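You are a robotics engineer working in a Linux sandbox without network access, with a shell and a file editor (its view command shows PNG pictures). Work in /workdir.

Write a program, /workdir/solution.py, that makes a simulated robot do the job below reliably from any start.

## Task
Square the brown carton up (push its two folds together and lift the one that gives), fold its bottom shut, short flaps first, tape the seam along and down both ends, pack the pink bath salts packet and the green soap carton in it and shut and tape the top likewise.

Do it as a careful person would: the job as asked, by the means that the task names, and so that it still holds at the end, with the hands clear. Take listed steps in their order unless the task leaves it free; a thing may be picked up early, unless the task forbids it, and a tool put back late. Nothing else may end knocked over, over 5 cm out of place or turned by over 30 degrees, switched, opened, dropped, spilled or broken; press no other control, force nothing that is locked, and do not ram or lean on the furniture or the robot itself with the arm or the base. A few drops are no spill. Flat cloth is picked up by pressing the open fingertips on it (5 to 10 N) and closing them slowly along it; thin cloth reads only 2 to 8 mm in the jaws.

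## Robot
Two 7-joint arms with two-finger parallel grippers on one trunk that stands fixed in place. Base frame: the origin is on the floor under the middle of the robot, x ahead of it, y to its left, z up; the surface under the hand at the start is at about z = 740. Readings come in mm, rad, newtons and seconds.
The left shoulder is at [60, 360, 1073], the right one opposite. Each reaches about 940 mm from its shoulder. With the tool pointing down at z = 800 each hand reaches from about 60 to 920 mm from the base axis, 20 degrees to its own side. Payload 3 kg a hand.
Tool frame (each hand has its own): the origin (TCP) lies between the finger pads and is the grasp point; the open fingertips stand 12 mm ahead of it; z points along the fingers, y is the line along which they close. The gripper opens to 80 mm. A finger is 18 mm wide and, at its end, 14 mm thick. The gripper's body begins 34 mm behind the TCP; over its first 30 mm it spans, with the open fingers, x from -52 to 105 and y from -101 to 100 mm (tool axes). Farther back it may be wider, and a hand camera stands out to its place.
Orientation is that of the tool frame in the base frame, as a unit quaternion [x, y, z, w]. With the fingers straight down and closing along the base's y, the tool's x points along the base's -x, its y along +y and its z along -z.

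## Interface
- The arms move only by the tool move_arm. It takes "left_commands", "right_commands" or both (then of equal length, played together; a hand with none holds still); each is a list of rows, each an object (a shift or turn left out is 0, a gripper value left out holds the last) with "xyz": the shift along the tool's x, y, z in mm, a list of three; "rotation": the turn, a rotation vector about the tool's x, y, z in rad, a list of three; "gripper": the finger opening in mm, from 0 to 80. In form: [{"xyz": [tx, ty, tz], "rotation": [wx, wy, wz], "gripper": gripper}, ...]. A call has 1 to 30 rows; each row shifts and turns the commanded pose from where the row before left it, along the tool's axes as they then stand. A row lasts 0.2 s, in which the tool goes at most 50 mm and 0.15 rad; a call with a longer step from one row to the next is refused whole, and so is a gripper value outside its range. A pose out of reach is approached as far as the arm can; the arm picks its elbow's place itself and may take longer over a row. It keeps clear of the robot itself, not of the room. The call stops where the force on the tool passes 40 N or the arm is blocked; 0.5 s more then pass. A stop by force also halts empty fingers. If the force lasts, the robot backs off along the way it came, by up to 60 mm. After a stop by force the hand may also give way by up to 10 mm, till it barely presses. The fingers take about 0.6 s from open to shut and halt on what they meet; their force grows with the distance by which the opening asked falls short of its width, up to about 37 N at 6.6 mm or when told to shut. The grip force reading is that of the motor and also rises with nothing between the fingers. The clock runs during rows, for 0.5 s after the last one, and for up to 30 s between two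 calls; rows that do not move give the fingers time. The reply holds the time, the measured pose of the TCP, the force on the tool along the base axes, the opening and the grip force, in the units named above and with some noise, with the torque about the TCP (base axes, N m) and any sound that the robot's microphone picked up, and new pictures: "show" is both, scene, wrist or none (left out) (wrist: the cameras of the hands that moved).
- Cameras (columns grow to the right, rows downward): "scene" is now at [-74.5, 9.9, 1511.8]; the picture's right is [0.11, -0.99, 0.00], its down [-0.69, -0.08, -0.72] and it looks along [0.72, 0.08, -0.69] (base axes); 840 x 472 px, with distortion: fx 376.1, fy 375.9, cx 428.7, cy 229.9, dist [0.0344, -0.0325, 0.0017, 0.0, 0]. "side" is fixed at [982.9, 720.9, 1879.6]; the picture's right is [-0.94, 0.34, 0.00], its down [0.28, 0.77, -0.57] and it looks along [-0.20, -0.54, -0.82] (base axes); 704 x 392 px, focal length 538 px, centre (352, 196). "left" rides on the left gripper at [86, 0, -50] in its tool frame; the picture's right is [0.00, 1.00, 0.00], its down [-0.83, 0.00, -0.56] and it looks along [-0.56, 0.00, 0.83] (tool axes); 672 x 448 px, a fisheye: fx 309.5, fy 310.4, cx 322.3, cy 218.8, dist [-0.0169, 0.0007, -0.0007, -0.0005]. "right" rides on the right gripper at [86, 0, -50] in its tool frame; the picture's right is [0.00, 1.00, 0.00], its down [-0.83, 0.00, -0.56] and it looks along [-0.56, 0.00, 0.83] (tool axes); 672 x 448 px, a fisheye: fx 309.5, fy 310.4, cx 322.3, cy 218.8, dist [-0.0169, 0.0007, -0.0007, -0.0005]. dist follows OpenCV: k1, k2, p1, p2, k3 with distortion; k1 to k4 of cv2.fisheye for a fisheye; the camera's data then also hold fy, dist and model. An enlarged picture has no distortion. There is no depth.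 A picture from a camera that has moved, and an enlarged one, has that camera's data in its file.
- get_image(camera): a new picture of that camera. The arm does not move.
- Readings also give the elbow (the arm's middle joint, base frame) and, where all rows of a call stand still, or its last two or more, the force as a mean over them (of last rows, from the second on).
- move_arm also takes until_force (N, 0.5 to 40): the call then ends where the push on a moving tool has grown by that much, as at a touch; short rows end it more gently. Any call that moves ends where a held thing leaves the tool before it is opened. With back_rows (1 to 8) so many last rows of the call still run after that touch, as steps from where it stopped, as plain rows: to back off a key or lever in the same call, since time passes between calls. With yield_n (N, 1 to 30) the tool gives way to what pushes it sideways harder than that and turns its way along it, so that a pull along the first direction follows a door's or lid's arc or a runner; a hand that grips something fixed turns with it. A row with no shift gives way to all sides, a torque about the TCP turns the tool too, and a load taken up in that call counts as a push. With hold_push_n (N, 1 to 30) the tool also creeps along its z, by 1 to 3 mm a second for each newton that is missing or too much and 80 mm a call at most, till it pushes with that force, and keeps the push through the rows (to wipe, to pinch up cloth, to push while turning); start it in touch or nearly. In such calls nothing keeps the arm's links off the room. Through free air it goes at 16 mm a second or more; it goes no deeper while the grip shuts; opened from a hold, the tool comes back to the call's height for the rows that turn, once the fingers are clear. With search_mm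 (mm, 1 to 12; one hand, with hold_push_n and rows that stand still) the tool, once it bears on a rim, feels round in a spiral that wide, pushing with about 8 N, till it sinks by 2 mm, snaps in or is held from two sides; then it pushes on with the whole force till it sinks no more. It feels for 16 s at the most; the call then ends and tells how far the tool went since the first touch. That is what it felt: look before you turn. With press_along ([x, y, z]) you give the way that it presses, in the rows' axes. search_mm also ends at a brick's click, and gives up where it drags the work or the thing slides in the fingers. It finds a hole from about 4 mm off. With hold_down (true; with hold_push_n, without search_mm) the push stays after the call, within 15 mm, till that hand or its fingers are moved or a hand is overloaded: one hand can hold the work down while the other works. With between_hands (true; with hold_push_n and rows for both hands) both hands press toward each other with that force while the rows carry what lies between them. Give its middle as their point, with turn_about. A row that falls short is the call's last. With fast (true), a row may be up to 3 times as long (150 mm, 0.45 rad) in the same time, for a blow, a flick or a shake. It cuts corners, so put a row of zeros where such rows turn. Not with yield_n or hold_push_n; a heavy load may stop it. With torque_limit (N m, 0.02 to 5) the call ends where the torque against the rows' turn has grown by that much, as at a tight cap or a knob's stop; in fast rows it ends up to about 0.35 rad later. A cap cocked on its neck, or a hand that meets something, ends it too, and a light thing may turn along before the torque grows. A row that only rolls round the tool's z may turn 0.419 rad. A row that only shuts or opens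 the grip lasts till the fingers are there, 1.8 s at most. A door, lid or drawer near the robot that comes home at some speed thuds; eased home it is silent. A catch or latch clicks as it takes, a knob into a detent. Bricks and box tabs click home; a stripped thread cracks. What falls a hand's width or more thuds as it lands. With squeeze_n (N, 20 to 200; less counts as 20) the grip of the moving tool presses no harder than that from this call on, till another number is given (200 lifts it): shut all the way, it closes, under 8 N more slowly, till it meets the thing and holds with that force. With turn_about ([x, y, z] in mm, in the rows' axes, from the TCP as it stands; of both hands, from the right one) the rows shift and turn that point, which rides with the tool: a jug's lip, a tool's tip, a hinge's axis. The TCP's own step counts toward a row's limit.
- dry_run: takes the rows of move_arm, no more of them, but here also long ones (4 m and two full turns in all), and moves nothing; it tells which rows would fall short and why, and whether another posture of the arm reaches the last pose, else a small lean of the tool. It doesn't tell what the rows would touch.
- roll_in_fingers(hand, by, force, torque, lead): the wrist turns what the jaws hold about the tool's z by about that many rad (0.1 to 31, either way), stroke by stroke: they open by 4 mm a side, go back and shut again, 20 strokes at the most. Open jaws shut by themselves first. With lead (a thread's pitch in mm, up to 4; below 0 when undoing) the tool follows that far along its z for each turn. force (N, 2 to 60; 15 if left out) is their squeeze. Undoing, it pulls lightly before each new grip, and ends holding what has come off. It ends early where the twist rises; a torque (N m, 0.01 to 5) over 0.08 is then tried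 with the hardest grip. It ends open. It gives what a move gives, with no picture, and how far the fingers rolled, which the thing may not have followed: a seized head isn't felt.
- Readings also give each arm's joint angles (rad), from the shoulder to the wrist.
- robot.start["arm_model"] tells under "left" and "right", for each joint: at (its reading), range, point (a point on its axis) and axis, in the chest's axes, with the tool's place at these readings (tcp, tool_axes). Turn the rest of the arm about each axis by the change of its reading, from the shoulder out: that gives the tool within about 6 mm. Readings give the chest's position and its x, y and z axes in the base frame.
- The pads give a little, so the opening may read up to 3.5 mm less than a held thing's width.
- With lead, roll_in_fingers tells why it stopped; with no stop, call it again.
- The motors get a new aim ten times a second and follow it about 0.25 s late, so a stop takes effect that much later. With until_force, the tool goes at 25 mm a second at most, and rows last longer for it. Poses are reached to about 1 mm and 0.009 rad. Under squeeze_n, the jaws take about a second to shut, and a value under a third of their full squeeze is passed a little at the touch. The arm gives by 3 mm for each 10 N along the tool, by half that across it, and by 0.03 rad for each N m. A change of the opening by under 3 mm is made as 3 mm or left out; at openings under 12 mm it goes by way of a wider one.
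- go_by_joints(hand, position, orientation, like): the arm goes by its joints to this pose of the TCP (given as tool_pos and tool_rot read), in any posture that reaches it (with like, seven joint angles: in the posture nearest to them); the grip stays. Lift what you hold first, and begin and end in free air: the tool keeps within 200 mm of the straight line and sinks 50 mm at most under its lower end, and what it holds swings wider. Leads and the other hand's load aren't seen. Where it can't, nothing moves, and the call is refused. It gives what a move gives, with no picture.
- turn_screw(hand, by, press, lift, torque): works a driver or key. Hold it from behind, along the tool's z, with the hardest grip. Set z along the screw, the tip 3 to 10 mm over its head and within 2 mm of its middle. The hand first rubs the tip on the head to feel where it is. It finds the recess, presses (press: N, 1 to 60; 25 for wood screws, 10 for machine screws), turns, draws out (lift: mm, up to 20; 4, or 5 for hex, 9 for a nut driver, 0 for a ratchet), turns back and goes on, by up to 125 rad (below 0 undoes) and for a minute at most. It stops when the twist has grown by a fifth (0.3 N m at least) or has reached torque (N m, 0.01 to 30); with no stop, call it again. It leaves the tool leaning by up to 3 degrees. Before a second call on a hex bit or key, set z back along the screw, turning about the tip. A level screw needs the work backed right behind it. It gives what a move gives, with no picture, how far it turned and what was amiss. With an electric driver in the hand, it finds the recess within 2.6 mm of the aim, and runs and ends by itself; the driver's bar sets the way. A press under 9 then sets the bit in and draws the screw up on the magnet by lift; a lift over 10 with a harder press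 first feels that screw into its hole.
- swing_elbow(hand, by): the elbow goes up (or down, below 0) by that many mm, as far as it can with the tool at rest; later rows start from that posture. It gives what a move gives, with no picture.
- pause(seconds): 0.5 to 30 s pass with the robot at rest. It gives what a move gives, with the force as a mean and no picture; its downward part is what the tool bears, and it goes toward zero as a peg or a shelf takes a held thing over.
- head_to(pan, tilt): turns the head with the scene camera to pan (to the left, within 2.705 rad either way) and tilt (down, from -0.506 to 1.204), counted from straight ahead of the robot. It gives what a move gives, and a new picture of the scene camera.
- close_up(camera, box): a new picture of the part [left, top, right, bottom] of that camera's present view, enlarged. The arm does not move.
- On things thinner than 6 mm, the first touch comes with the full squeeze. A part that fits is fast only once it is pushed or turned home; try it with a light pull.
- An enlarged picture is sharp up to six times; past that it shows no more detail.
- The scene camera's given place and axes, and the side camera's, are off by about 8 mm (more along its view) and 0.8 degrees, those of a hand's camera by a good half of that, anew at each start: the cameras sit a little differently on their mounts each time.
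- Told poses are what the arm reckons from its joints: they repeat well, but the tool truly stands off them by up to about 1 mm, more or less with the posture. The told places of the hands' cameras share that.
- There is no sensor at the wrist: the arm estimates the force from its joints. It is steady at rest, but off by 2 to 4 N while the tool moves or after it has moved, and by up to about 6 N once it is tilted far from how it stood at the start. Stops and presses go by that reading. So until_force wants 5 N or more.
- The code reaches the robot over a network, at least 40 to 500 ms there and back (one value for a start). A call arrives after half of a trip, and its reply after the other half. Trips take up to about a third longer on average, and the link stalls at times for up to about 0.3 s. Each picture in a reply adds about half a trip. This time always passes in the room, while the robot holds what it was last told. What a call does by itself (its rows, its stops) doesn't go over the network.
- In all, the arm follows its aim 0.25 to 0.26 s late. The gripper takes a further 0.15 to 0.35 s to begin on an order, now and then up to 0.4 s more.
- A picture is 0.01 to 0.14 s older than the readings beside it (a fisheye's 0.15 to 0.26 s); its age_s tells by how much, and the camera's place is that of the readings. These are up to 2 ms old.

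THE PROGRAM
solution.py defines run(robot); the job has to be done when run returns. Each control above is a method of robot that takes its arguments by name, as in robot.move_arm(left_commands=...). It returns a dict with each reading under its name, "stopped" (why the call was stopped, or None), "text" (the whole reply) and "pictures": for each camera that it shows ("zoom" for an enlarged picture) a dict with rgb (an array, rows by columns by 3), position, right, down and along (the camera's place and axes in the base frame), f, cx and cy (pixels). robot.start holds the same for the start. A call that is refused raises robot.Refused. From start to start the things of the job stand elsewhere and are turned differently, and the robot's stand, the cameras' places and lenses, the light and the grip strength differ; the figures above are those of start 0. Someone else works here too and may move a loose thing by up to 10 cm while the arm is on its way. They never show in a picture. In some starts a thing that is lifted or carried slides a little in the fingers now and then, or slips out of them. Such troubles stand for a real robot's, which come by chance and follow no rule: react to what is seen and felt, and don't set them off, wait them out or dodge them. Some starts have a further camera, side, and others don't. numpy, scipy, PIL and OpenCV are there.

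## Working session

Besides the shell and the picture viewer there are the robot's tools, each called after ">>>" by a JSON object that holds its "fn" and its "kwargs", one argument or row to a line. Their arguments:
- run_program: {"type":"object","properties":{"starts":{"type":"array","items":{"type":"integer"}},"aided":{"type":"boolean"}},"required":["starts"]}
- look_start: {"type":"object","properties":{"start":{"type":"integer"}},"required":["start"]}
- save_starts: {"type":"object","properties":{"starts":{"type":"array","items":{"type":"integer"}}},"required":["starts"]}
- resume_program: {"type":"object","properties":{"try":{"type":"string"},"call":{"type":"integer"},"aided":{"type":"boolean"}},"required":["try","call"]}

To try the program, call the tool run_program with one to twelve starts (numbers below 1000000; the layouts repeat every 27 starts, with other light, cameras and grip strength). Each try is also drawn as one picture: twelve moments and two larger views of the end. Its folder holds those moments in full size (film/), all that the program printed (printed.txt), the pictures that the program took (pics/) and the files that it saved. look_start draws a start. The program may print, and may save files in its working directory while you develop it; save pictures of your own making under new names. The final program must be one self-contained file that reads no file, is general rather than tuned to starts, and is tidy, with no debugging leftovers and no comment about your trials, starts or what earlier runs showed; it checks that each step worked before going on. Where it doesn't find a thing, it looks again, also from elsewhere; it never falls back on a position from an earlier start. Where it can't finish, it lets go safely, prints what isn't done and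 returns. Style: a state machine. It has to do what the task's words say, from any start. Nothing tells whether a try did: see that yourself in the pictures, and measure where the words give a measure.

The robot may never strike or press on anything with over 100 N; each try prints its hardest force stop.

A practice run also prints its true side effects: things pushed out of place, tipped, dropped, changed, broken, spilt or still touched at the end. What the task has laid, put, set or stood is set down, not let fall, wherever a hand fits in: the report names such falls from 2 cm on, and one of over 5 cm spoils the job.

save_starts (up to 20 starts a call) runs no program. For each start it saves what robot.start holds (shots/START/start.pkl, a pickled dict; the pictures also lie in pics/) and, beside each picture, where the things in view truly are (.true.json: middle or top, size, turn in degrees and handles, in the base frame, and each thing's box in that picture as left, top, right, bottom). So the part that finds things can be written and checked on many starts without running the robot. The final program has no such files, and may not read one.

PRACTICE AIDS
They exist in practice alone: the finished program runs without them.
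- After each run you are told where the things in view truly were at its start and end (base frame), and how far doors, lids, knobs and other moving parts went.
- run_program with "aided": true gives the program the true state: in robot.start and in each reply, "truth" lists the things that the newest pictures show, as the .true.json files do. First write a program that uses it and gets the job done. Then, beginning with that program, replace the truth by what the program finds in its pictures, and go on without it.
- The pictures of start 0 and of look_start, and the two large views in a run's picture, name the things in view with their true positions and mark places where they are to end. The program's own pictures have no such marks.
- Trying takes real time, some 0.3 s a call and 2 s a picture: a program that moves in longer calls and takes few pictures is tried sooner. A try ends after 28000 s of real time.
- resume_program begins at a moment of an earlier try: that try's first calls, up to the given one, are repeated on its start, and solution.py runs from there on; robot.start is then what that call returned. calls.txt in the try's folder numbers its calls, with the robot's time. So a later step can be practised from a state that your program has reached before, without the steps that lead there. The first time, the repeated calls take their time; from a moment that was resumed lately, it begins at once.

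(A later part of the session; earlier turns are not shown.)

```bash
cd /workdir/dev; cat p3a_fit.py p3_sight.py
```

```text
# ---------------------------------------------------------------- pictures

PLAN_CORNER, PLAN_CELLS = vec(300, -900), (900, 900)


def ramp(values, low, high):
    return np.clip((values - low) / (high - low), 0, 1)


def table_white(colours):
    order = np.argsort(colours[:, 2])
    return np.median(colours[order[len(order) * 6 // 10:len(order) * 9 // 10]], axis=0)


class View:
    """An enlarged picture, its colours taken against the table's white."""

    def __init__(self, picture, white, error=np.zeros(6)):
        self.picture, self.error = picture, error
        self.axes = Rotation.from_matrix([picture[k] for k in ('right', 'down', 'along')]).as_matrix()
        self.height, self.width = picture['rgb'].shape[:2]
        self.clutter = np.zeros((self.height, self.width), np.float32)     # where the backdrop misleads
        self.colour = cv2.GaussianBlur(picture['rgb'].astype(np.float32), (0, 0), 0.7) / np.float32(white)

    def camera(self, error=None):
        """The camera's place and axes, put right by a shift and a turn in its own frame."""
        error = self.error if error is None else error
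        turn = Rotation.from_rotvec(error[3:], degrees=True).as_matrix()
        return self.picture['position'] + error[:3] @ self.axes, turn.T @ self.axes

    def project(self, parts, error=None):
        place, axes = self.camera(error)
        centre = vec(self.picture['cx'], self.picture['cy']) - 0.5
        rays = [(np.asarray(part) - place) @ axes.T for part in parts]
        return [ray[..., :2] / ray[..., 2:] * self.picture['f'] + centre for ray in rays]

    def holds(self, parts):
        pixels = np.vstack(self.project(parts))
        return bool(np.all((pixels > 0) & (pixels < (self.width, self.height))))

    def ground(self, pixel, z):
        place, axes = self.camera()
        ray = vec(*(pixel + 0.5 - vec(self.picture['cx'], self.picture['cy'])), self.picture['f']) @ axes
        return place + ray * (z - place[2]) / ray[2]

    def plan_to_picture(self):
        """The homography from a plan of the table, in cells of 2 mm counted from PLAN_CORNER."""
        cells = np.float32([(300, 150), (600, 150), (300, 350), (600, 350)])
        pixels = self.project([np.c_[PLAN_CORNER + 2 * cells[:, ::-1], [TABLE] * 4]])[0]
        return cv2.getPerspectiveTransform(cells, np.float32(pixels))

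    def without(self, parts):
        """The view with no heed paid to what these parts cover."""
        view = copy(self)
        view.clutter = np.maximum(self.clutter, cv2.dilate(self.cover(parts), np.ones((9, 9))))
        return view

    def brightening(self, lines):
        """The mean point at which these lines, run side by side, step from dark to bright."""
        blue = np.log(sample(self.colour[..., 2], self.project([np.array(lines)])[0]) + 0.03)
        steps = np.tanh((blue[:, 6:] - blue[:, :-6]) / 0.4).mean(axis=0)
        return np.mean(lines, axis=0)[3 + np.argmax(steps)]

    def votes(self, ink, scale):
        """For and against each pixel's being covered by the thing, at a smaller scale."""
        return cv2.resize(np.minimum(ink * 2 - 1, 1 - self.clutter), None, fx=scale, fy=scale, interpolation=cv2.INTER_AREA)

    def ink(self, kind):
        """For each pixel, from 0 to 1, how much it looks like this stuff."""
        r, g, b = np.log(np.moveaxis(self.colour, 2, 0) + 0.03)
        dark = ramp(self.colour.max(axis=2), 0.55, 0.3)
        if kind == 'black':
            return dark * ramp(r - b, 0.35, 0.2)
        if kind == 'gun':
            return np.maximum(ramp(r - b, 0.12, 0.45), dark)
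        if kind == 'carton':
            return np.maximum(ramp(r - b, 0.1, 0.42) * ramp(g - b, 0.0, 0.08) * ramp(r - g, -0.05, 0.03), dark)
        ink = {'pink': ramp(r - g, 0.06, 0.22) * ramp(g - b, 0.12, 0.04),
               'green': ramp(g - r, 0.04, 0.18) * ramp(g - b, 0.0, 0.08)}[kind]
        return cv2.morphologyEx(ink, cv2.MORPH_CLOSE, np.ones((7, 7)))      # over the white print

    def cover(self, parts, scale=1.0):
        return draw([p * scale for p in self.project(parts)], (round(self.height * scale), round(self.width * scale)))


def draw(parts, shape):
    mask = np.zeros(shape, np.uint8)
    for pixels in parts:
        cv2.fillConvexPoly(mask, cv2.convexHull(np.round(pixels * 8).astype(np.int32)), 1, shift=3)
    return mask


def sample(image, pixels):
    pixels = pixels.astype(np.float32)
    return cv2.remap(image.astype(np.float32), pixels[..., 0], pixels[..., 1], cv2.INTER_LINEAR,
                     borderMode=cv2.BORDER_REPLICATE)


class Outline:
    """Points on the outline of convex parts in a picture, and the edges of the ink near them."""

    def __init__(self, parts, ink, clutter, reach):
        corners, ends, first = np.vstack(parts), [], 0
        for pixels in parts:
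            hull = first + cv2.convexHull(pixels.astype(np.float32), returnPoints=False)[:, 0]
            for a, b in zip(hull, np.roll(hull, -1)):
                count = int(np.linalg.norm(corners[b] - corners[a]) / 4 + 0.5)
                ends += [(a, b, (i + 0.5) / count) for i in range(count)]
            first += len(pixels)
        a, b, share = np.array(ends).T
        self.a, self.b, self.share = a.astype(int), b.astype(int), share[:, None]
        points, side = self.points(parts), corners[self.b] - corners[self.a]
        self.normals = side[:, ::-1] * (1, -1) / np.linalg.norm(side, axis=1)[:, None]
        beyond = points[:, None] + self.normals[:, None] * [[2.5], [5]]
        self.outer, plain = (sample(mask, beyond).max(axis=1) < 0.3 for mask in (draw(parts, ink.shape), clutter))
        self.seen = self.outer & plain & np.all((points > 3) & (points < np.array(ink.shape[::-1]) - 4), axis=1)

        offsets = np.arange(-reach - 3, reach + 3.1, 0.5)
        profiles = sample(ink, points[:, None] + self.normals[:, None] * offsets[:, None])
        kernel = np.float32([[1, 2, 3, 4, 4, 3, 0, -3, -4, -4, -3, -2, -1]]) / 17
        steps = cv2.filter2D(profiles, -1, kernel, borderType=cv2.BORDER_REPLICATE)
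        best = 6 + np.argmax((steps * (1 - 0.4 * (offsets / reach) ** 2))[:, 6:-6], axis=1)
        before, peak, after = (steps[np.arange(len(best)), best + i] for i in (-1, 0, 1))
        self.found = offsets[best] + 0.5 * np.clip((after - before) / np.maximum(2 * (2 * peak - before - after), 1e-3), -1, 1)
        self.weights = ramp(peak, 0.15, 0.5) * self.seen
        self.edges = (points * self.normals).sum(axis=1) + self.found

    def points(self, parts):
        corners = np.vstack(parts)
        return corners[self.a] * (1 - self.share) + corners[self.b] * self.share

    def misses(self, parts):
        return (self.points(parts) * self.normals).sum(axis=1) - self.edges


def fit(drawn, views, inks, guess, spread, reaches=(16, 12, 8, 5, 3, 3)):
    """Fits numbers so that the parts drawn from them, in each picture, match the ink's edges.

    Returns the numbers, and the share of the outlines that then lies on an edge; a sliver of them does not count as all.
    """
    guess, spread = vec(*guess), vec(*spread)
    numbers = guess.copy()
    for reach in reaches:
        outlines = [Outline(parts, ink, view.clutter, reach) for parts, view, ink in zip(drawn(numbers), views, inks)]

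        def misses(trial):
            return np.concatenate([o.misses(parts) for o, parts in zip(outlines, drawn(trial))])

        miss, weights = misses(numbers), np.concatenate([o.weights for o in outlines])
        slopes = np.column_stack([(misses(numbers + step) - miss) / 0.01 for step in np.diag(spread) * 0.01])
        change, prior = np.zeros(len(guess)), (numbers - guess) / spread
        for scale in (reach, reach / 2, reach / 3, reach / 3):
            pull = slopes.T * weights / (1 + ((miss + slopes @ change) / scale) ** 2) ** 2 / 10
            change = -np.linalg.solve(pull @ slopes + np.eye(len(guess)), pull @ miss + prior)
        numbers += change * spread
    hits = (abs(miss + slopes @ change) < 2.5) & (weights > 0.3)
    return numbers, hits.sum() / max(1, sum(max(o.seen.sum(), 0.35 * o.outer.sum()) for o in outlines))


def search(view, ink, candidates, radius):
    """Slides each candidate's outline over the ink. Returns the one that covers it best, in its place."""
    scale = min(1.0, 220 / view.width)
    votes = view.votes(ink, scale)
    rows, columns = np.indices(votes.shape)
    best = []
    for thing in candidates:
        parts = thing.parts()
        middle = thing.at(z=np.vstack(parts)[:, 2].mean())
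        anchor = view.project([middle])[0] * scale
        shown, hidden = ([p * scale - anchor for p in view.project(some)] for some in (parts, thing.covers()))
        half = int(np.abs(np.vstack(shown)).max()) + 2
        mask = np.greater(*(draw([p + half for p in some], (2 * half + 1, 2 * half + 1)) for some in (shown, hidden)))
        scores = cv2.filter2D(votes, -1, mask.astype(np.float32), borderType=cv2.BORDER_CONSTANT)
        within = radius * scale * view.picture['f'] / np.linalg.norm(middle - view.camera()[0])
        scores[np.hypot(columns - anchor[0], rows - anchor[1]) > within] = -np.inf
        row, column = np.unravel_index(np.argmax(scores), scores.shape)
        x, y, _ = view.ground(vec(column, row) / scale, middle[2])
        best.append((scores[row, column], replace(thing, x=x, y=y)))
    return max(best, key=lambda b: b[0])[1]


class Sight:
    """Finds things with the head camera, which is first put right by looking at the hands."""

    PAN = -0.12
    # Black parts of a hand, in the tool's frame: its camera's housing and a finger pad at full opening.
    HOUSING = block(*[(-11.65, 11.65)] * 3) @ rot(Y, -34).T + vec(93.0, 0, -65.9)
    PAD = rounded((-9.2, 9.2), (40.5, 50.0), (-5.3, 11.3), 1.5)

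    def __init__(self, arms):
        self.arms = arms
        self.pan = self.head = self.white = None
        self.error = np.zeros(6)                            # of the head camera's mount
        self.backdrop = np.zeros(PLAN_CELLS, np.float32)    # a plan of what misleads
        self.seen = {}                                      # each thing as it was last seen

    # ---- taking pictures

    def turn_head(self, pan):
        if pan != self.pan:
            self.pan, self.head = pan, self.arms.call('head_to', pan=pan, tilt=0.8)['pictures']['scene']
        if self.white is None:
            spots = block(np.arange(600, 820, 10), np.arange(-500, 300, 10), (TABLE,))
            columns, rows = View(self.head, 1).project([spots])[0].astype(int).T
            self.white = table_white(self.head['rgb'][rows, columns])

    def close_up(self, camera, box):
        return self.arms.call('close_up', camera=camera, box=[int(v) for v in box])['pictures']['zoom']

    def view(self, parts, margin):
        """An enlarged picture from the head that holds these parts, with a margin in mm."""
        head, points = View(self.head, 1), np.vstack(parts)
        pixels = head.project([points])[0]
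        margin = margin * self.head['f'] / np.linalg.norm(points.mean(axis=0) - self.head['position'])
        low, high = pixels.min(axis=0) - margin, pixels.max(axis=0) + margin
        half = np.maximum((high - low) / 2, (90, 50))
        half = np.maximum(half, half[::-1] * (1.2, 0.4))
        size = vec(head.width, head.height)
        middle = np.clip((low + high) / 2, 40, size - 40)
        view = View(self.close_up('scene', np.clip([middle - half, middle + half], 0, size).ravel()), self.white, self.error)
        view.clutter = cv2.warpPerspective(self.backdrop, view.plan_to_picture(), (view.width, view.height))
        return view

    def overview(self):
        return self.view([block((430, 1300), (-760, 560), (TABLE,))], 0)

    def hand_view(self, hand, pose, box):
        """An enlarged picture from a parked hand, which goes to this pose for it."""
        self.arms.swing(FROM_ABOVE, **{hand: backed(pose, 60)}, opening=80)
        self.arms.go(**{hand: pose}, rest=3)
        picture = self.close_up(hand, box)
        self.arms.go(**{hand: backed(pose, 60)})
        self.arms.park(hand)
        return View(picture, table_white(picture['rgb'][::4, ::4].reshape(-1, 3)))

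    # ---- getting to know the room

    def calibrate(self):
        """Shows the hands to the head camera, and fits how that sits on its mount."""
        shots = []
        for middle, apart in ((vec(560, -110, 850), 130), (vec(700, -110, 850), 70), (vec(640, -110, 950), 110)):
            self.arms.swing(FROM_SIDE, opening=80, rest=2, **{
                hand: (middle - inward * apart, pitched(inward, 20)) for hand, inward in zip(HANDS, (-Y, Y))})
            marks = [mark for pose in map(self.arms.pose, HANDS)
                     for mark in placed([self.HOUSING, self.PAD * (1, np.sign(pose[1][0, 1]), 1)], pose)]
            shots.append((self.view([block(*zip(middle - (0, 195, 0), middle + (0, 195, 130)))], 30), marks))
        self.arms.park()
        views = [view for view, _ in shots]
        inks = [view.ink('black') for view in views]

        def drawn(error):
            return [view.project(marks, error) for view, marks in shots]

        reach = 110
        scores = sum(cv2.matchTemplate(np.pad(ink * 2 - 1, reach, constant_values=-1).astype(np.float32),
                                       draw(parts, ink.shape).astype(np.float32), cv2.TM_CCORR)
                     for ink, parts in zip(inks, drawn(np.zeros(6))))
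        down, right = np.array(np.unravel_index(np.argmax(scores), scores.shape)) - reach
        turn = np.degrees(vec(down, -right, 0)) / np.mean([view.picture['f'] for view in views])
        error, match = fit(drawn, views, inks, (0, 0, 0, *turn), (8, 8, 8, 1, 1, 1), (24, 16, 12, 8, 5, 3, 3))
        if match < 0.6:
            raise Trouble('the hands were not recognised in the pictures')
        self.error = error

    def survey(self):
        """Finds the things of the job and the free part of the table."""
        self.turn_head(self.PAN)
        self.backdrop[:] = 0
        self.calibrate()
        wide = self.overview()
        near = wide.brightening([[(x, y, TABLE) for x in range(340, 660, 3)] for y in range(-250, 330, 10)])[0] + 20
        left = wide.brightening([[(near + x, y, TABLE) for y in range(680, 300, -3)] for x in range(10, 250, 10)])[1]
        x, y = PLAN_CORNER[:, None, None] + 2 * np.indices(PLAN_CELLS)
        self.backdrop[(x < near - 30) | (y > left + 10)] = 1
        middle = near + 200, -100
        anywhere = {'carton': Carton(*middle, ACROSS), 'gun': Gun(*middle, 0),
                    **{name: Packet(*middle, 0, size) for name, size in PACKETS.items()}}
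        for name, thing in anywhere.items():
            wide = wide.without(self.find(name, thing, known=False).parts())
        strange = np.float32((wide.ink('carton') > 0.4) & (wide.clutter == 0))
        strange = cv2.warpPerspective(strange, np.linalg.inv(wide.plan_to_picture()), PLAN_CELLS)
        self.backdrop = np.maximum(self.backdrop, cv2.dilate(strange, np.ones((3, 3))))
        behind = (cv2.erode(strange, np.ones((3, 3))) > 0.5) & (x > near + 250) & (abs(y + 30) < 280)
        return Room(near, x[behind].min(initial=1100) - 45, left)

    # ---- finding things

    def find(self, name, thing, known=True):
        """Looks for a thing where it should be, then all over the table, then from elsewhere."""
        for view, guess in self.leads(name, thing, known):
            found, match = self.best_match(name, view, guess)
            if match > 0.5 and not view.holds(found.parts()):
                view = self.view(found.parts(), 50)
                found, match = self.best_match(name, view, found)
            if (match > (0.7 if name == 'carton' else 0.5) and view.holds(found.parts())
                    and 350 < found.x < 1150 and abs(found.y) < 850):
                self.seen[name] = found
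                return found
        raise Trouble(f'the {name} was not found')

    def plain(self, name, view):
        """The view without the larger things that could be taken for this one."""
        return view.without([part for other in {'carton', 'gun'} & set(self.seen) - {name} for part in self.seen[other].parts()])

    def best_match(self, name, view, guess):
        """Matches the guess; if that fits poorly, also the other ways that the thing can lie."""
        view = self.plain(name, view)
        found, match = self.match(name, view, guess)
        if match >= (0.8 if name == 'carton' else 0.95):
            return found, match
        turns = (0, -45, 45, 90) if name == 'carton' else (0,)
        others = [replace(lie, yaw=lie.yaw + turn) for lie in guess.lies() for turn in turns]
        return max([(found, match), *(self.match(name, view, other) for other in others if other != guess)],
                   key=lambda result: result[1] + 0.1 * (result[0] is found))

    def leads(self, name, thing, known):
        """Pictures in which the thing may be, each with a guess at its place."""
        def spotted(view):
            turns = range(-180, 180, 10) if name == 'gun' else range(-90, 90, 10)
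            x, y, _ = view.ground(vec(view.width, view.height) / 2, TABLE)
            guesses = [replace(lie, x=x, y=y, yaw=thing.yaw + turn) for lie in (thing.lies() if known else [thing]) for turn in turns]
            return search(self.plain(name, view), view.ink(name), guesses, 900)

        self.turn_head(self.PAN)
        if known:
            yield self.view(thing.parts(), 50), thing
        for pan in (self.PAN, self.PAN + 0.4, self.PAN - 0.4):
            self.turn_head(pan)
            guess = spotted(self.overview())
            yield self.view(guess.parts(), 50), guess
        for hand, y in (('left', 150), ('right', -400)):
            if self.arms.is_parked(hand):
                view = self.hand_view(hand, (vec(600, y, 1120), frame(-Z, -X)), (110, 40, 540, 360))
                yield view, spotted(view)

    @staticmethod
    def refine(view, ink, thing, **spreads):
        """Fits a thing's place, and further fields given with their uncertainty. Returns it and the match."""
        spreads = {'x': 10, 'y': 10, 'yaw': 6, **spreads}
        sizes = [np.size(getattr(thing, name)) for name in spreads]

        def built(numbers):
            values = np.split(numbers, np.cumsum(sizes)[:-1])
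            return replace(thing, **{name: tuple(v) if len(v) > 1 else v[0] for name, v in zip(spreads, values)})

        numbers, match = fit(lambda n: [view.project(built(n).parts())], [view.without(thing.shiny())], [ink],
                             np.hstack([getattr(thing, name) for name in spreads]),
                             np.repeat(list(spreads.values()), sizes))
        return built(numbers), match

    def match(self, name, view, guess):
        """The thing near the guess that fits the picture best, and the share of its outline that fits."""
        ink = view.ink(name)
        turns = {'carton': range(-24, 25, 6), 'gun': range(-180, 180, 8)}.get(name, range(-90, 90, 10))
        guesses = [replace(guess, yaw=guess.yaw + turn) for turn in turns]
        if name == 'carton' and guess.lie == 'lying':
            guesses = [replace(g, corner=corner) for g in guesses for corner in range(8, 105, 8)]
        thing = search(view, ink, guesses, 130)
        thing = search(view, ink, [replace(thing, yaw=thing.yaw + turn) for turn in (-3, 0, 3)], 15)
        if name == 'gun' and thing.lie == 'on edge':
            return self.refine(view, ink, thing, pitch=10)
        if name != 'carton' or thing.lie == 'flat':
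            return self.refine(view, ink, thing)
        if thing.lie == 'lying':
            return self.refine(view, ink, thing, corner=10)
        carton, _ = self.refine(view, ink, thing, corner=2, long=10, short=10)
        votes = view.votes(ink, 0.5)
        per_degree = (view.picture['f'] / 2000) ** 2 * 2
        for pair in ('long', 'short'):
            for i, likely in enumerate(getattr(guess, pair)):
                def bent(angle):
                    return replace(carton, **{pair: tuple(angle if k == i else a for k, a in enumerate(getattr(carton, pair)))})

                carton = bent(max((likely, *range(-40, 91, 5)), key=lambda angle: (
                    (view.cover(bent(angle).parts(), 0.5) * votes).sum() - per_degree * abs(angle - likely))))
        return self.refine(view, ink, carton, corner=2, long=5, short=5)

    def glimpse(self, carton, hidden):
        """The carton, where it has shifted a little and these parts hide some of it."""
        view = self.view(carton.parts(), 30).without(hidden)
        found, match = self.refine(view, view.ink('carton'), carton)
        return found if match > 0.6 else carton

    def in_hand(self, hand, name, thing, hold, spread):
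        """A held thing's pose in the tool's frame. It may have slid along the pads and tilted between them."""
        place, axes = pose = self.arms.pose(hand)

        def slid(numbers):
            tilt = rot(Y, numbers[2])
            return tilt @ hold[0] + vec(numbers[0], 0, numbers[1]), tilt @ hold[1]

        def parts(numbers):
            return placed(placed(thing.shape, slid(numbers)), pose)

        view = self.view(parts((0, 0, 0)), 50).without(placed(hand_parts(self.arms.opening(hand)), pose))
        ink = view.ink(name)
        votes = view.votes(ink, 0.25)
        rough = max(block(range(-60, 21, 10), range(0, 31, 10), range(-30, 31, 10)),
                    key=lambda numbers: (view.cover(parts(numbers), 0.25) * votes).sum())
        results = [fit(lambda n: [view.project(parts(n))], [view], [ink], start, spread)
                   for start in [(0, 0, 0), *np.diag(spread) * 2, *np.diag(spread) * -2, rough]]
        numbers, match = max(results, key=lambda result: result[1] + 0.1 * (result is results[0]))
        if match < 0.4:
            raise Trouble(f'the {name} is not seen in the hand as it should be')
        return slid(numbers)

    # ---- checking the work

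    def lies_inside(self, name, carton):
        """Whether a packet's colour shows through the carton's open top."""
        mouth = [placed([block((-END, END), (-SIDE, SIDE), (0,))], (carton.at(z=carton.crease), rot(Z, carton.yaw)))[0]]
        view = self.view(carton.parts(), 30)
        scale = view.picture['f'] / np.linalg.norm(carton.at() - view.camera()[0])
        return (view.ink(name) * view.cover(mouth)).sum() / scale ** 2 > 400

    @staticmethod
    def tape_length(view, start, way, sideways, length):
        """How far tape runs, unbroken, on both sides of a line: it differs from the board beside it."""
        runs = np.arange(4, length, 2)
        colours = {aside: np.log(sample(view.colour, view.project([start + np.outer(runs, way) + sideways * aside])[0][None])[0] + 0.03)
                   for aside in (-45, -9, 9, 45)}
        changes = [(colours[aside] - (colours[-45] + colours[45]) / 2).T for aside in (-9, 9)]
        bare = [(r - g) / 0.05 + np.maximum(b, 0) / 0.3 < 1 for r, g, b in changes]
        broken = np.convolve(bare[0] | bare[1], np.ones(4), 'valid') == 4
        return float(runs[np.argmax(broken)] if broken.any() else length)

    def tape(self, box):
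        """The length of the tape down the near end, along the seam, and down the far end."""
        head = self.view(box.parts(), 30)
        pose = box.at(END + 5, z=box.lid + 69), pitched(box.along, 75)
        hand = self.hand_view('right', pose, (170, 140, 480, 360))
        hand.error, _ = fit(lambda error: [hand.project(box.parts(), error)], [hand.without(placed(hand_parts(80)[2:], pose))],
                            [hand.ink('carton')], np.zeros(6), (4, 4, 4, 0.5, 0.5, 0.5), (40, 30, 20, 12, 8, 5))
        near, far = box.at(-END, z=box.lid), box.at(END, z=box.lid)
        return (self.tape_length(head, near, -Z, box.across, 90),
                self.tape_length(head, near, box.along, box.across, 2 * END - 4),
                self.tape_length(hand, far, -Z, box.across, 90))
```

```bash
cd /workdir/dev; sed -n 1,420p p4_job.py
```

```text
# ---------------------------------------------------------------- the job

class Job:
    """A state machine: each state does one step, checks it and names the next state."""

    PACKING_TILT = 10       # keeps the hand's camera over the carton's wall
    FOLDED = 35             # a long flap has to stay bent this far for one hand to shut it
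    SHORTEST_LEG = 30       # of the tape, down an end

    def __init__(self, robot):
        self.arms = Arms(robot)
        self.sight = Sight(self.arms)
        self.room = self.carton = self.gun = self.gun_home = None
        self.flat_spot = self.across_spot = self.ahead_spot = self.gun_spot = self.border = None
        self.packets = {}                           # those not yet packed, by name
        self.packed = {}
        self.sealed = set()                         # the lies of the carton in which its upper seam was taped
        self.carried = None                         # name of the packet in the left hand
        self.packet_hold = self.gun_hold = None     # poses of held things in the tool's frame
        self.failed = None                          # the state that last ran into trouble

    def run(self, state='survey'):
        visits = Counter()
        while state and visits[state] < 20:
            visits[state] += 1
            try:
                state = getattr(self, state)()
            except (Trouble, ValueError, cv2.error) as trouble:      # the latter two: a picture that makes no sense
                print(f'{state}: {trouble}')
                if state != 'recover':
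                    self.failed = state
                state = 'recover'
        if state:
            self.give_up()
        else:
            print('The carton is packed, and taped at the bottom and the top.')

    def look(self, **expected):
        """Finds the carton anew, which should be as it was but for the changes given."""
        self.carton = self.sight.find('carton', replace(self.carton, **expected))
        return self.carton

    def check(self, lies, **expected):
        if self.look(**expected).lie not in lies:
            raise Trouble('the carton does not lie as it should')
        return self.carton

    def find_packet(self, name):
        self.packets[name] = self.sight.find(name, self.packets[name])
        return self.packets[name]

    def within_reach(self, hand, pose):
        outward = heading(bearing(pose[0] - self.arms.model[hand].points[0]))
        return all(self.arms.margin(hand, probe) > 0.15 for probe in (shifted(pose, outward * 15), pose, backed(pose, 80)))

    def is_clear(self, pose, opening, but=None):
        """Whether a hand at this pose keeps off the carton and the packets."""
        fingers = block((-9, 9), np.outer((-1, 1), opening / 2 + vec(0, 14)).ravel(), (0, FINGERTIP))
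        body = block((-25, 25), range(-100, 101, 20), (-34, -100))
        points = np.vstack(placed([fingers, body, block((50, 80, 113), (-13, 13), (-47, -85))], pose))
        others = [self.carton.bulk(), *(packet for name, packet in self.packets.items() if name != but)]
        return all(other.distance(points) >= 3 for other in others)

    def drag(self, hand, pose, goal, opening):
        """Presses the fingertips on top of a thing at a pose, and draws it over the table to another."""
        arms = self.arms
        pressing = {'hold_push_n': 10, 'press_along': (-Z @ pose[1]).tolist()}
        arms.swing(FROM_ABOVE, **{hand: shifted(backed(pose, 60), Z * 110)}, opening=opening)
        arms.go(**{hand: shifted(pose, Z * 20)})
        arms.lower(hand, shifted(pose, -Z * 3), 15)
        arms.go(**{hand: arms.pose(hand)}, rest=3, **pressing)
        arms.go(**{hand: shifted(goal, arms.pose(hand)[0] - pose[0])}, step=10, turn=0.05, rest=1, **pressing)
        arms.raise_hands(120, hand)
        arms.park(hand)

    # ---- getting ready

    def survey(self):
        self.arms.park()
        self.room = self.sight.survey()
        seen, near, far = self.sight.seen, self.room.near, self.room.far
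        self.carton, self.gun, self.gun_home = seen['carton'], seen['gun'], seen['gun']
        self.packets = {name: seen[name] for name in PACKETS}
        spots = [replace(self.gun, x=self.gun.x - nearer) for nearer in range(0, 200, 20)]
        self.gun_spot = next((spot for spot in spots if self.within_reach('right', shifted(self.on_handle(spot), X * 10))), spots[-1])
        y = max(np.vstack(self.gun.parts())[:, 1].max() + 310, -200)
        self.flat_spot = Thing(max(near + 130, min(self.carton.x, 690, far - 150)), y, ACROSS)
        x = max(near + 100, min(620, far - 160))
        self.across_spot = Thing(x, min(max(y + 75, -125 + 1.3 * (x - 620)), -60), ACROSS)
        x = max(near + 135, min(680, far - 190))
        self.ahead_spot = Thing(x, np.clip(max(y + 75, -130 - 1.2 * (x - 640)), -130, -70), AHEAD)
        self.border = max(self.flat_spot.y + 350, self.across_spot.y + 230)     # the hands need the table to its right
        return 'clear_space'

    def clear_space(self):
        """Sets packets that are in the hands' way, or hard to reach, aside."""
        for name in sorted(self.packets, key=lambda n: self.packets[n].x):
            if self.find_packet(name).parts()[0][:, 1].min() < self.border - 5 or not self.packing_grasp(name):
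                if self.fetch(name):
                    return 'clear_space'
        return 'place_flat'

    def grasp(self, name, camera, tilt, lean=0, offset=0):
        """The left hand's pose on a packet, its opening and its lean, if that is in reach and clear."""
        packet = self.packets[name]
        opening = min(80, packet.size[1] + 18)
        axes = frame(-Z, packet.along * camera) @ rot(Y, tilt) @ rot(X, lean)
        lowest = TABLE + 4 + (opening / 2 + 14) * sin(abs(lean)) + 9 * sin(tilt)
        tip = lowest if lean else max(lowest, TABLE + packet.size[2] - 16 - 0.25 * max(0, tilt - 10))
        pose = packet.at(offset, z=tip - axes[2, 2] * FINGERTIP), axes
        return (pose, opening, lean) if self.is_clear(pose, opening, name) and self.within_reach('left', pose) else None

    def packing_grasp(self, name):
        packet = self.packets[name]
        cameras = sorted((1, -1), key=lambda camera: camera * packet.along[0])
        return next(filter(None, (self.grasp(name, camera, self.PACKING_TILT) for camera in cameras)), None)

    def any_grasp(self, name):
        ways = [(camera, tilt, lean, offset) for camera in (1, -1) for tilt in (0, 10, 25, 40)
                for lean in (0, 9, -9, 17, -17, 24, -24) for offset in (0, 18, -18)
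                if 79 * sin(abs(lean)) < self.packets[name].size[2] - 7]
        ways.sort(key=lambda w: w[1] + 3 * abs(w[2]) + abs(w[3]) + 5 * w[0] * self.packets[name].along[0])
        return next(filter(None, (self.grasp(name, *way) for way in ways)), None)

    def fetch(self, name):
        """Sets a packet aside, or draws it nearer if it cannot be taken. Tells whether there was a way."""
        if grasp := self.any_grasp(name):
            self.pick(name, grasp)
            self.put_aside()
            return True
        return self.draw_nearer(name)

    def draw_nearer(self, name):
        """Draws a packet toward the arm with the farther fingertip of a leaning hand, if that reaches its top."""
        packet, opening = self.packets[name], 28
        outward = heading(bearing(packet.at() - self.arms.model['left'].points[0]))
        points = [packet.at(u, v, TABLE + packet.size[2])
                  for u, v in product(*(np.linspace(7 - side / 2, side / 2 - 7, 9) for side in packet.size[:2]))]
        for point, side in product(sorted(points, key=lambda point: np.linalg.norm(point - packet.at())), (1, -1)):
            axes = frame(outward * sin(32) - Z * cos(32), np.cross(Z, outward) * side)
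            farther = np.sign(axes[:, 1] @ outward) * opening / 2
            pose = touching(point, axes, vec(0, farther, FINGERTIP - 1))
            nearer_tip = placed([block((-9, 0, 9), (-farther,), (FINGERTIP,))], pose)[0]
            if packet.distance(nearer_tip) > 3 and self.is_clear(pose, opening, name) and self.arms.margin('left', pose) > 0.08:
                self.drag('left', pose, shifted(pose, -outward * 70), opening)
                return True
        return False

    def pick(self, name, grasp):
        """Takes a packet up in the left hand."""
        arms, packet, (pose, opening, lean) = self.arms, self.packets[name], grasp
        over = backed(pose, 80)
        arms.swing(FROM_ABOVE, left=((over[0] - X * 30) * (1, 1, 0) + Z * (TABLE + 230), pose[1]), opening=opening)
        arms.go(left=[over, backed(pose, 50)])
        arms.go(left=pose, step=12, until_force=14)
        width = arms.grip('left', 0, squeeze=20)
        if not -8 < width - packet.size[1] < 4 + 35 * sin(abs(lean)):
            raise Trouble(f'the fingers did not close on the {name} packet')
        self.carried, self.packet_hold = name, within(pose, packet.pose)
        arms.go(left=backed(pose, 20), step=10, loaded=True)

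    def carrying(self, spot, bottom, flip):
        """The hand's pose that has the carried packet level over a spot, its underside at this height."""
        middle = spot.at(z=bottom + self.packets[self.carried].size[2] / 2)
        return touching(middle, rot(Z, spot.yaw + flip) @ self.packet_hold[1].T, self.packet_hold[0])

    def put_aside(self):
        """Sets the carried packet down on a free place to the left, from which it is easy to take."""
        arms, name, packet = self.arms, self.carried, self.packets[self.carried]
        others = [p for n, p in self.packets.items() if n != name]
        spots = [replace(packet, x=x, y=y, yaw=0) for x in np.arange(self.room.near + 75, 790, 145)
                 for y in np.arange(self.border + 40, max(self.room.left - 50, self.border + 41), 20)]
        spot = min(spots, key=lambda s: s.apart(packet) + s.y
                   + 100 * sum(max(0, 35 - o.distance(s.parts()[0]), 120 - o.apart(s)) for o in others))
        place, axes = arms.pose('left')
        flip = max((0, 180), key=lambda f: min(0.4, arms.margin('left', self.carrying(spot, TABLE, f)))
                   + 0.01 * self.carrying(spot, TABLE, f)[1][:, 0] @ axes[:, 0])
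        arms.go(left=(place + vec(-15, 8, 45), axes), step=20)
        arms.swing(FROM_ABOVE, left=self.carrying(spot, max(TABLE + 60, place[2]), flip), step=30)
        arms.go(left=self.carrying(spot, TABLE + 25, flip), step=25, rest=1)
        arms.lower('left', self.carrying(spot, TABLE + 1, flip), 30)
        arms.grip('left', min(80, packet.size[1] + 18))
        self.packets[name], self.carried = spot, None
        arms.raise_hands(110, 'left')
        arms.park('left')

    def place_flat(self):
        """Slides the flat carton, under the right hand's fingertips, to where both hands have room."""
        arms, spot, flat = self.arms, self.flat_spot, self.check(('flat',))
        if flat.is_at(spot, 15, 6):
            return 'square'

        def on(sheet, z):
            return sheet.at(35, z=z + FINGERTIP), frame(-Z, -sheet.across)

        arms.swing(FROM_ABOVE, right=on(flat, TABLE + 120), opening=80)
        arms.go(right=on(flat, TABLE + 25))
        arms.go(right=on(flat, TABLE + 7), step=6, rest=1)
        arms.go(right=on(spot, TABLE + 7), step=15, turn=0.07, rest=1, loaded=True)
        arms.raise_hands(120, 'right')
        arms.park('right')
        self.carton = flat.moved(spot)
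        return 'place_flat'

    # ---- squaring

    def square(self):
        """Pushes the two folds together and lifts the right one, then bends the tube past square."""
        arms, tube = self.arms, self.carton
        along, across = tube.along, tube.across
        opened = 2 if tube.lie == 'flat' else max(2, tube.corner)
        fold = tube.at(-(LENGTH + WIDTH * cos(opened)) / 2)
        left_part, right_part = vec(-9, 0, 9), vec(-9, 0, 4)

        def opening_up(angle, lift, push):
            tilt = min(bearing(vec(LENGTH + WIDTH * cos(angle), WIDTH * sin(angle))) + lift, 27)
            lean = rot(across, -tilt)
            height = 0.5 + 3 * cos(tilt) + 15 * sin(tilt)
            wall = 0 if angle < 15 else np.clip(((height - 4) * cos(angle) - 4) / sin(angle), -4, 2)
            other = fold + Z * 4 + rot(across, -lift) @ (along * (LENGTH + WIDTH * cos(angle)) + Z * WIDTH * sin(angle))
            return {'left': touching(fold + along * (wall + push / 2) + Z * height, lean @ frame(-Z, -along), left_part),
                    'right': touching(other + lean @ along * (3 * sin(angle) - push / 2),
                                      lean @ frame(-Z, along), right_part)}

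        def bending(angle):
            left, right = opening_up(90, 1, 0).values()
            rise = along * (LENGTH * (1 - cos(angle)) + 4) + Z * LENGTH * sin(angle)
            return {'left': touching(left[0] + left[1] @ left_part + rise, rot(across, -min(angle, 20)) @ left[1], left_part),
                    'right': touching(right[0] + right[1] @ right_part, rot(across, 0.7 * angle) @ right[1], right_part)}

        def beside(gap, height=0):
            return {hand: shifted(pose, Z * height) for hand, pose in opening_up(opened, 0.1, -2 * gap).items()}

        gap = 11 + opened / 2
        arms.swing(FROM_ABOVE, **beside(gap, 160), opening=50)
        arms.go(**beside(gap, 15))
        arms.go(**beside(gap, 2), step=3, rest=1)
        arms.follow([beside(1, 2), beside(-2), beside(-5)], step=4, rest=2)
        if opened < 15:     # nearly flat, it gives only to a firm push
            lift = max(0, (12 - opened) * 0.4)
            arms.go(**opening_up(opened, lift, 10), step=8, turn=0.04, rest=2, loaded=True)
            arms.go(**opening_up(opened, lift, 29), step=1.5, rest=2, loaded=True)
        stages = [stage for stage in ((15, 0.5, 24), (25, 1, 10), (40, 1, 2), (60, 1, 0)) if stage[0] > opened] + [(80, 1, 0)]
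        arms.follow([opening_up(*stage) for stage in stages], step=8, turn=0.04, rest=1, loaded=True)
        arms.follow([bending(a) for a in (5, 15, 25, 35, 44)], step=10, turn=0.05, rest=20, loaded=True)
        arms.follow([bending(a) for a in (30, 15, 5, 1)], step=10, turn=0.05, rest=1, loaded=True)
        left, right = arms.pose('left'), arms.pose('right')
        arms.go(left=[shifted(left, -along * 35 + Z * 15), shifted(left, -along * 90 + Z * 230)],
                right=[shifted(right, along * 45 + Z * 20), shifted(right, along * 90 + Z * 130)], step=25)
        arms.park()
        middle = fold + along * (LENGTH / 2 + 15)
        if abs(self.check(('lying',), x=middle[0], y=middle[1], lie='lying', corner=90).corner - 90) > 12:
            raise Trouble('the carton did not stay square')
        return 'stand_up'

    def stand_up(self):
        """Takes the tube by its end walls and stands it on its top flaps."""
        arms, tube, spot = self.arms, self.carton, self.across_spot
        toward_bottom, over_middle = 12, 45

        def holding(point, yaw, roll, gap):
            along = heading(yaw)
            return {h: touching(point - inward * (END + gap), rot(-along, roll) @ frame(inward, Z), vec(0, 0, FINGERTIP))
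                    for h, inward in (('left', along), ('right', -along))}

        start = tube.at(0, -toward_bottom, TABLE + SIDE + over_middle)
        goal = spot.at(0, over_middle, TABLE + FLAP + HEIGHT / 2 + toward_bottom + 2)
        arms.swing(FROM_SIDE, **holding(start + Z * 170, tube.yaw, -20, 80), opening=30)
        arms.go(**holding(start, tube.yaw, -20, 30))
        arms.go(**holding(start, tube.yaw, -20, -4), step=6, rest=2)
        arms.follow([holding(start + (goal - start) * f + Z * 60, tube.yaw + wrap(spot.yaw - tube.yaw) * f, -20 + 90 * f, -4)
                     for f in (0, 0.25, 0.5, 0.75, 1)], step=20, loaded=True)
        arms.go(**holding(goal, spot.yaw, 70, -3), step=10, rest=1, loaded=True)
        arms.go(**holding(goal, spot.yaw, 70, 30), step=8, loaded=True)
        arms.go(**holding(goal + Z * 200, spot.yaw, 0, 90))
        arms.park()
        self.carton = Carton(spot.x, spot.y, spot.yaw, 'down')
        return 'fold_short'

    # ---- flaps

    def bring(self, spot):
        """Has the standing carton at a spot. Returns it as it is seen there."""
        for _ in range(4):
            box = self.carton = self.check((self.carton.lie,)).facing(spot.yaw)
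            if box.is_at(spot, 25, 7):
                return box
            if box.long[0] < 65:
                self.steer(spot)
            else:
                beyond = replace(spot, yaw=spot.yaw + np.clip(wrap(spot.yaw - box.yaw), -6, 6))      # the wrist gives
                self.drag('right', *((place.at(z=box.lid + FINGERTIP), frame(-Z, -place.along)) for place in (box, beyond)), 80)
            self.carton = box.moved(spot)
        raise Trouble('the carton does not go to its place')

    def steer(self, spot):
        """Slides and turns the carton to a spot by a long flap, pinched in the right hand."""
        arms, box = self.arms, self.carton
        tilt = rot(-box.along, box.long[0])
        point = box.at(0, -(WIDTH + BOARD) / 2, box.crease) + tilt @ Z * (FLAP - 13)

        def along_the_way(share, axes):
            turn = rot(Z, wrap(spot.yaw - box.yaw) * share)
            return box.at() + (spot.at() - box.at()) * share + turn @ (point - box.at()), turn @ axes

        axes = max((tilt @ frame(-Z, box.along * side) for side in (-1, 1)),
                   key=lambda axes: min(arms.margin('right', along_the_way(share, axes)) for share in (0, 0.5, 1)))
        pose = point, axes
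        arms.swing(FROM_ABOVE, right=shifted(backed(pose, 50), Z * 60), opening=45)
        arms.go(right=[backed(pose, 50), pose], step=15)
        if not 1 < arms.grip('right', 0, squeeze=20) < 8:
            raise Trouble('the fingers did not close on the flap')
        arms.go(right=[along_the_way(f, axes) for f in np.linspace(0, 1, 9)[1:]], step=12, turn=0.08, rest=1, loaded=True)
        arms.grip('right', 45)
        pose = backed(arms.pose('right'), 50)
        arms.go(right=[pose, shifted(pose, Z * 60)])
        arms.park('right')

    def fold_short(self):
        """Bends both short flaps far into the carton, so that they stay about level."""
        arms, box = self.arms, self.bring(self.across_spot)

        def at(inside, height):
            poses = {}
            for hand, inward in (('left', box.along), ('right', -box.along)):
                axes = frame(inward * cos(78) - Z * sin(78), -box.across)
                point = box.at(0, -12, box.crease + height) + inward * (inside - LENGTH / 2)
                poses[hand] = touching(point, axes, vec(0, 40 * np.sign(axes[:, 1] @ inward), FINGERTIP))
            return poses

        outside = -35 + FLAP * sin(min(*box.short, 0))
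        arms.swing(FROM_ABOVE, **at(outside, 130), opening=80)
        arms.go(**at(outside, 46))
        arms.follow([at(*p) for p in ((10, 42), (22, 25), (28, 8), (28, -5), (27, -20), (22, -28), (16, -33), (9, -35))],
                    step=7, rest=14)
        arms.follow([at(*p) for p in ((27, -20), (29, 0), (29, 40))], step=12, loaded=True)
        arms.go(**at(10, 140))
        arms.park()
        if min(self.look(short=(85, 85)).short) < 65:
            raise Trouble('a short flap did not stay folded')
        return 'fold_long'

    def fold_long(self):
        """Folds both long flaps down on the short ones. They spring about halfway back."""
        arms, box = self.arms, self.bring(self.ahead_spot)
        tips = np.array([(-9, 0, 9), (-6, 0, 12), (6, 0, 12)], float)

        def at(angle, gap=0):
            poses = {}
            for hand, inward in (('left', -box.across), ('right', box.across)):
                axes = pitched(inward, 30)
                outward, up = Z * sin(angle) - inward * cos(angle), inward * sin(angle) + Z * cos(angle)
                height = tips @ axes.T @ outward
                weight = np.exp((height.min() - height) / 1.5)
                contact = weight @ tips @ axes.T / weight.sum()
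                crease = box.at(z=box.crease + 1) - inward * WIDTH / 2
                poses[hand] = crease + up * (45 - contact @ up) + outward * (BOARD + gap - height.min()), axes
            return poses

        start = min(*box.long, 30)
        arms.swing(FROM_SIDE, **{h: shifted(p, Z * 110) for h, p in at(start, 50).items()}, opening=40)
        arms.go(**at(start, 25))
        arms.follow([at(a) for a in np.linspace(start, 55, 5)], step=5, until_force=20)     # a raised short flap would jam them
        arms.follow([at(a) for a in (67, 79, 91)], step=8, rest=3, loaded=True)
        arms.follow([at(70), at(50), at(30), at(30, 40)], step=15, loaded=True)
        arms.raise_hands(110, *HANDS)
        arms.park()
        if min(self.look(long=(47, 47)).long) < self.FOLDED:
            raise Trouble('a long flap did not stay folded')
        return 'take_gun'

    def spread(self, toward, reach, flap, angle):
        """Bends two opposite flaps outward, with a hand inside each."""
        arms, box = self.arms, self.carton

        def at(bent, height=0):
            poses = {}
            for hand, inward in (('left', toward), ('right', -toward)):
                point = box.at(z=box.crease + height) - inward * reach + (Z * cos(bent) - inward * sin(bent)) * (flap - 23)
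                poses[hand] = touching(point, pitched(inward, 68, camera_up=False), vec(8, 0, 10))
            return poses

        arms.swing(FROM_ABOVE, **at(0, 130), opening=0)
        arms.follow([at(-22, 50), at(-22)], step=20)
        arms.follow([at(a) for a in (0, angle / 3, 2 * angle / 3, angle)], step=8, rest=1)
        arms.follow([at(angle / 2), at(0), at(0, 130)], step=20, loaded=True)
        arms.park()

    # ---- taping

    @staticmethod
    def on_handle(gun, camera=-1, tilt=0, back=0):
        """The right hand's pose on a gun's handle; as for taping, unless told otherwise.

        Its camera is toward the nose (1) or the tail (-1); it may lean to the tail, and hold farther back.
        """
        place, axes = gun.pose
        return place + axes @ (GUN_GRASP - X * back), frame(gun.along * sin(tilt) - Z * cos(tilt), gun.along * camera)

    def grip_handle(self, pose, squeeze=200):
        arms = self.arms
        arms.swing(FROM_ABOVE, right=shifted(backed(pose, 80), Z * 100 - X * 30), opening=55)
        arms.go(right=[backed(pose, 80), backed(pose, 50)])
        arms.go(right=pose, step=15, rest=1, until_force=14)
        if not 19 < arms.grip('right', 0, squeeze) < 25:
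            raise Trouble('the fingers did not close on the handle')

    def release_handle(self):
        arms = self.arms
        arms.grip('right', 55)
        self.gun_hold, pose = None, backed(arms.pose('right'), 80)
        arms.go(right=[pose, shifted(pose, Z * 70 - X * 30)])

    def way_to_hold(self, stops, ways):
        """The first of these ways of holding the handle that serves for the gun at all these stops."""
        return next((way for way in ways if self.is_clear(self.on_handle(stops[0], *way), 55)
                     and all(self.within_reach('right', self.on_handle(stop, *way)) for stop in stops)), None)
```

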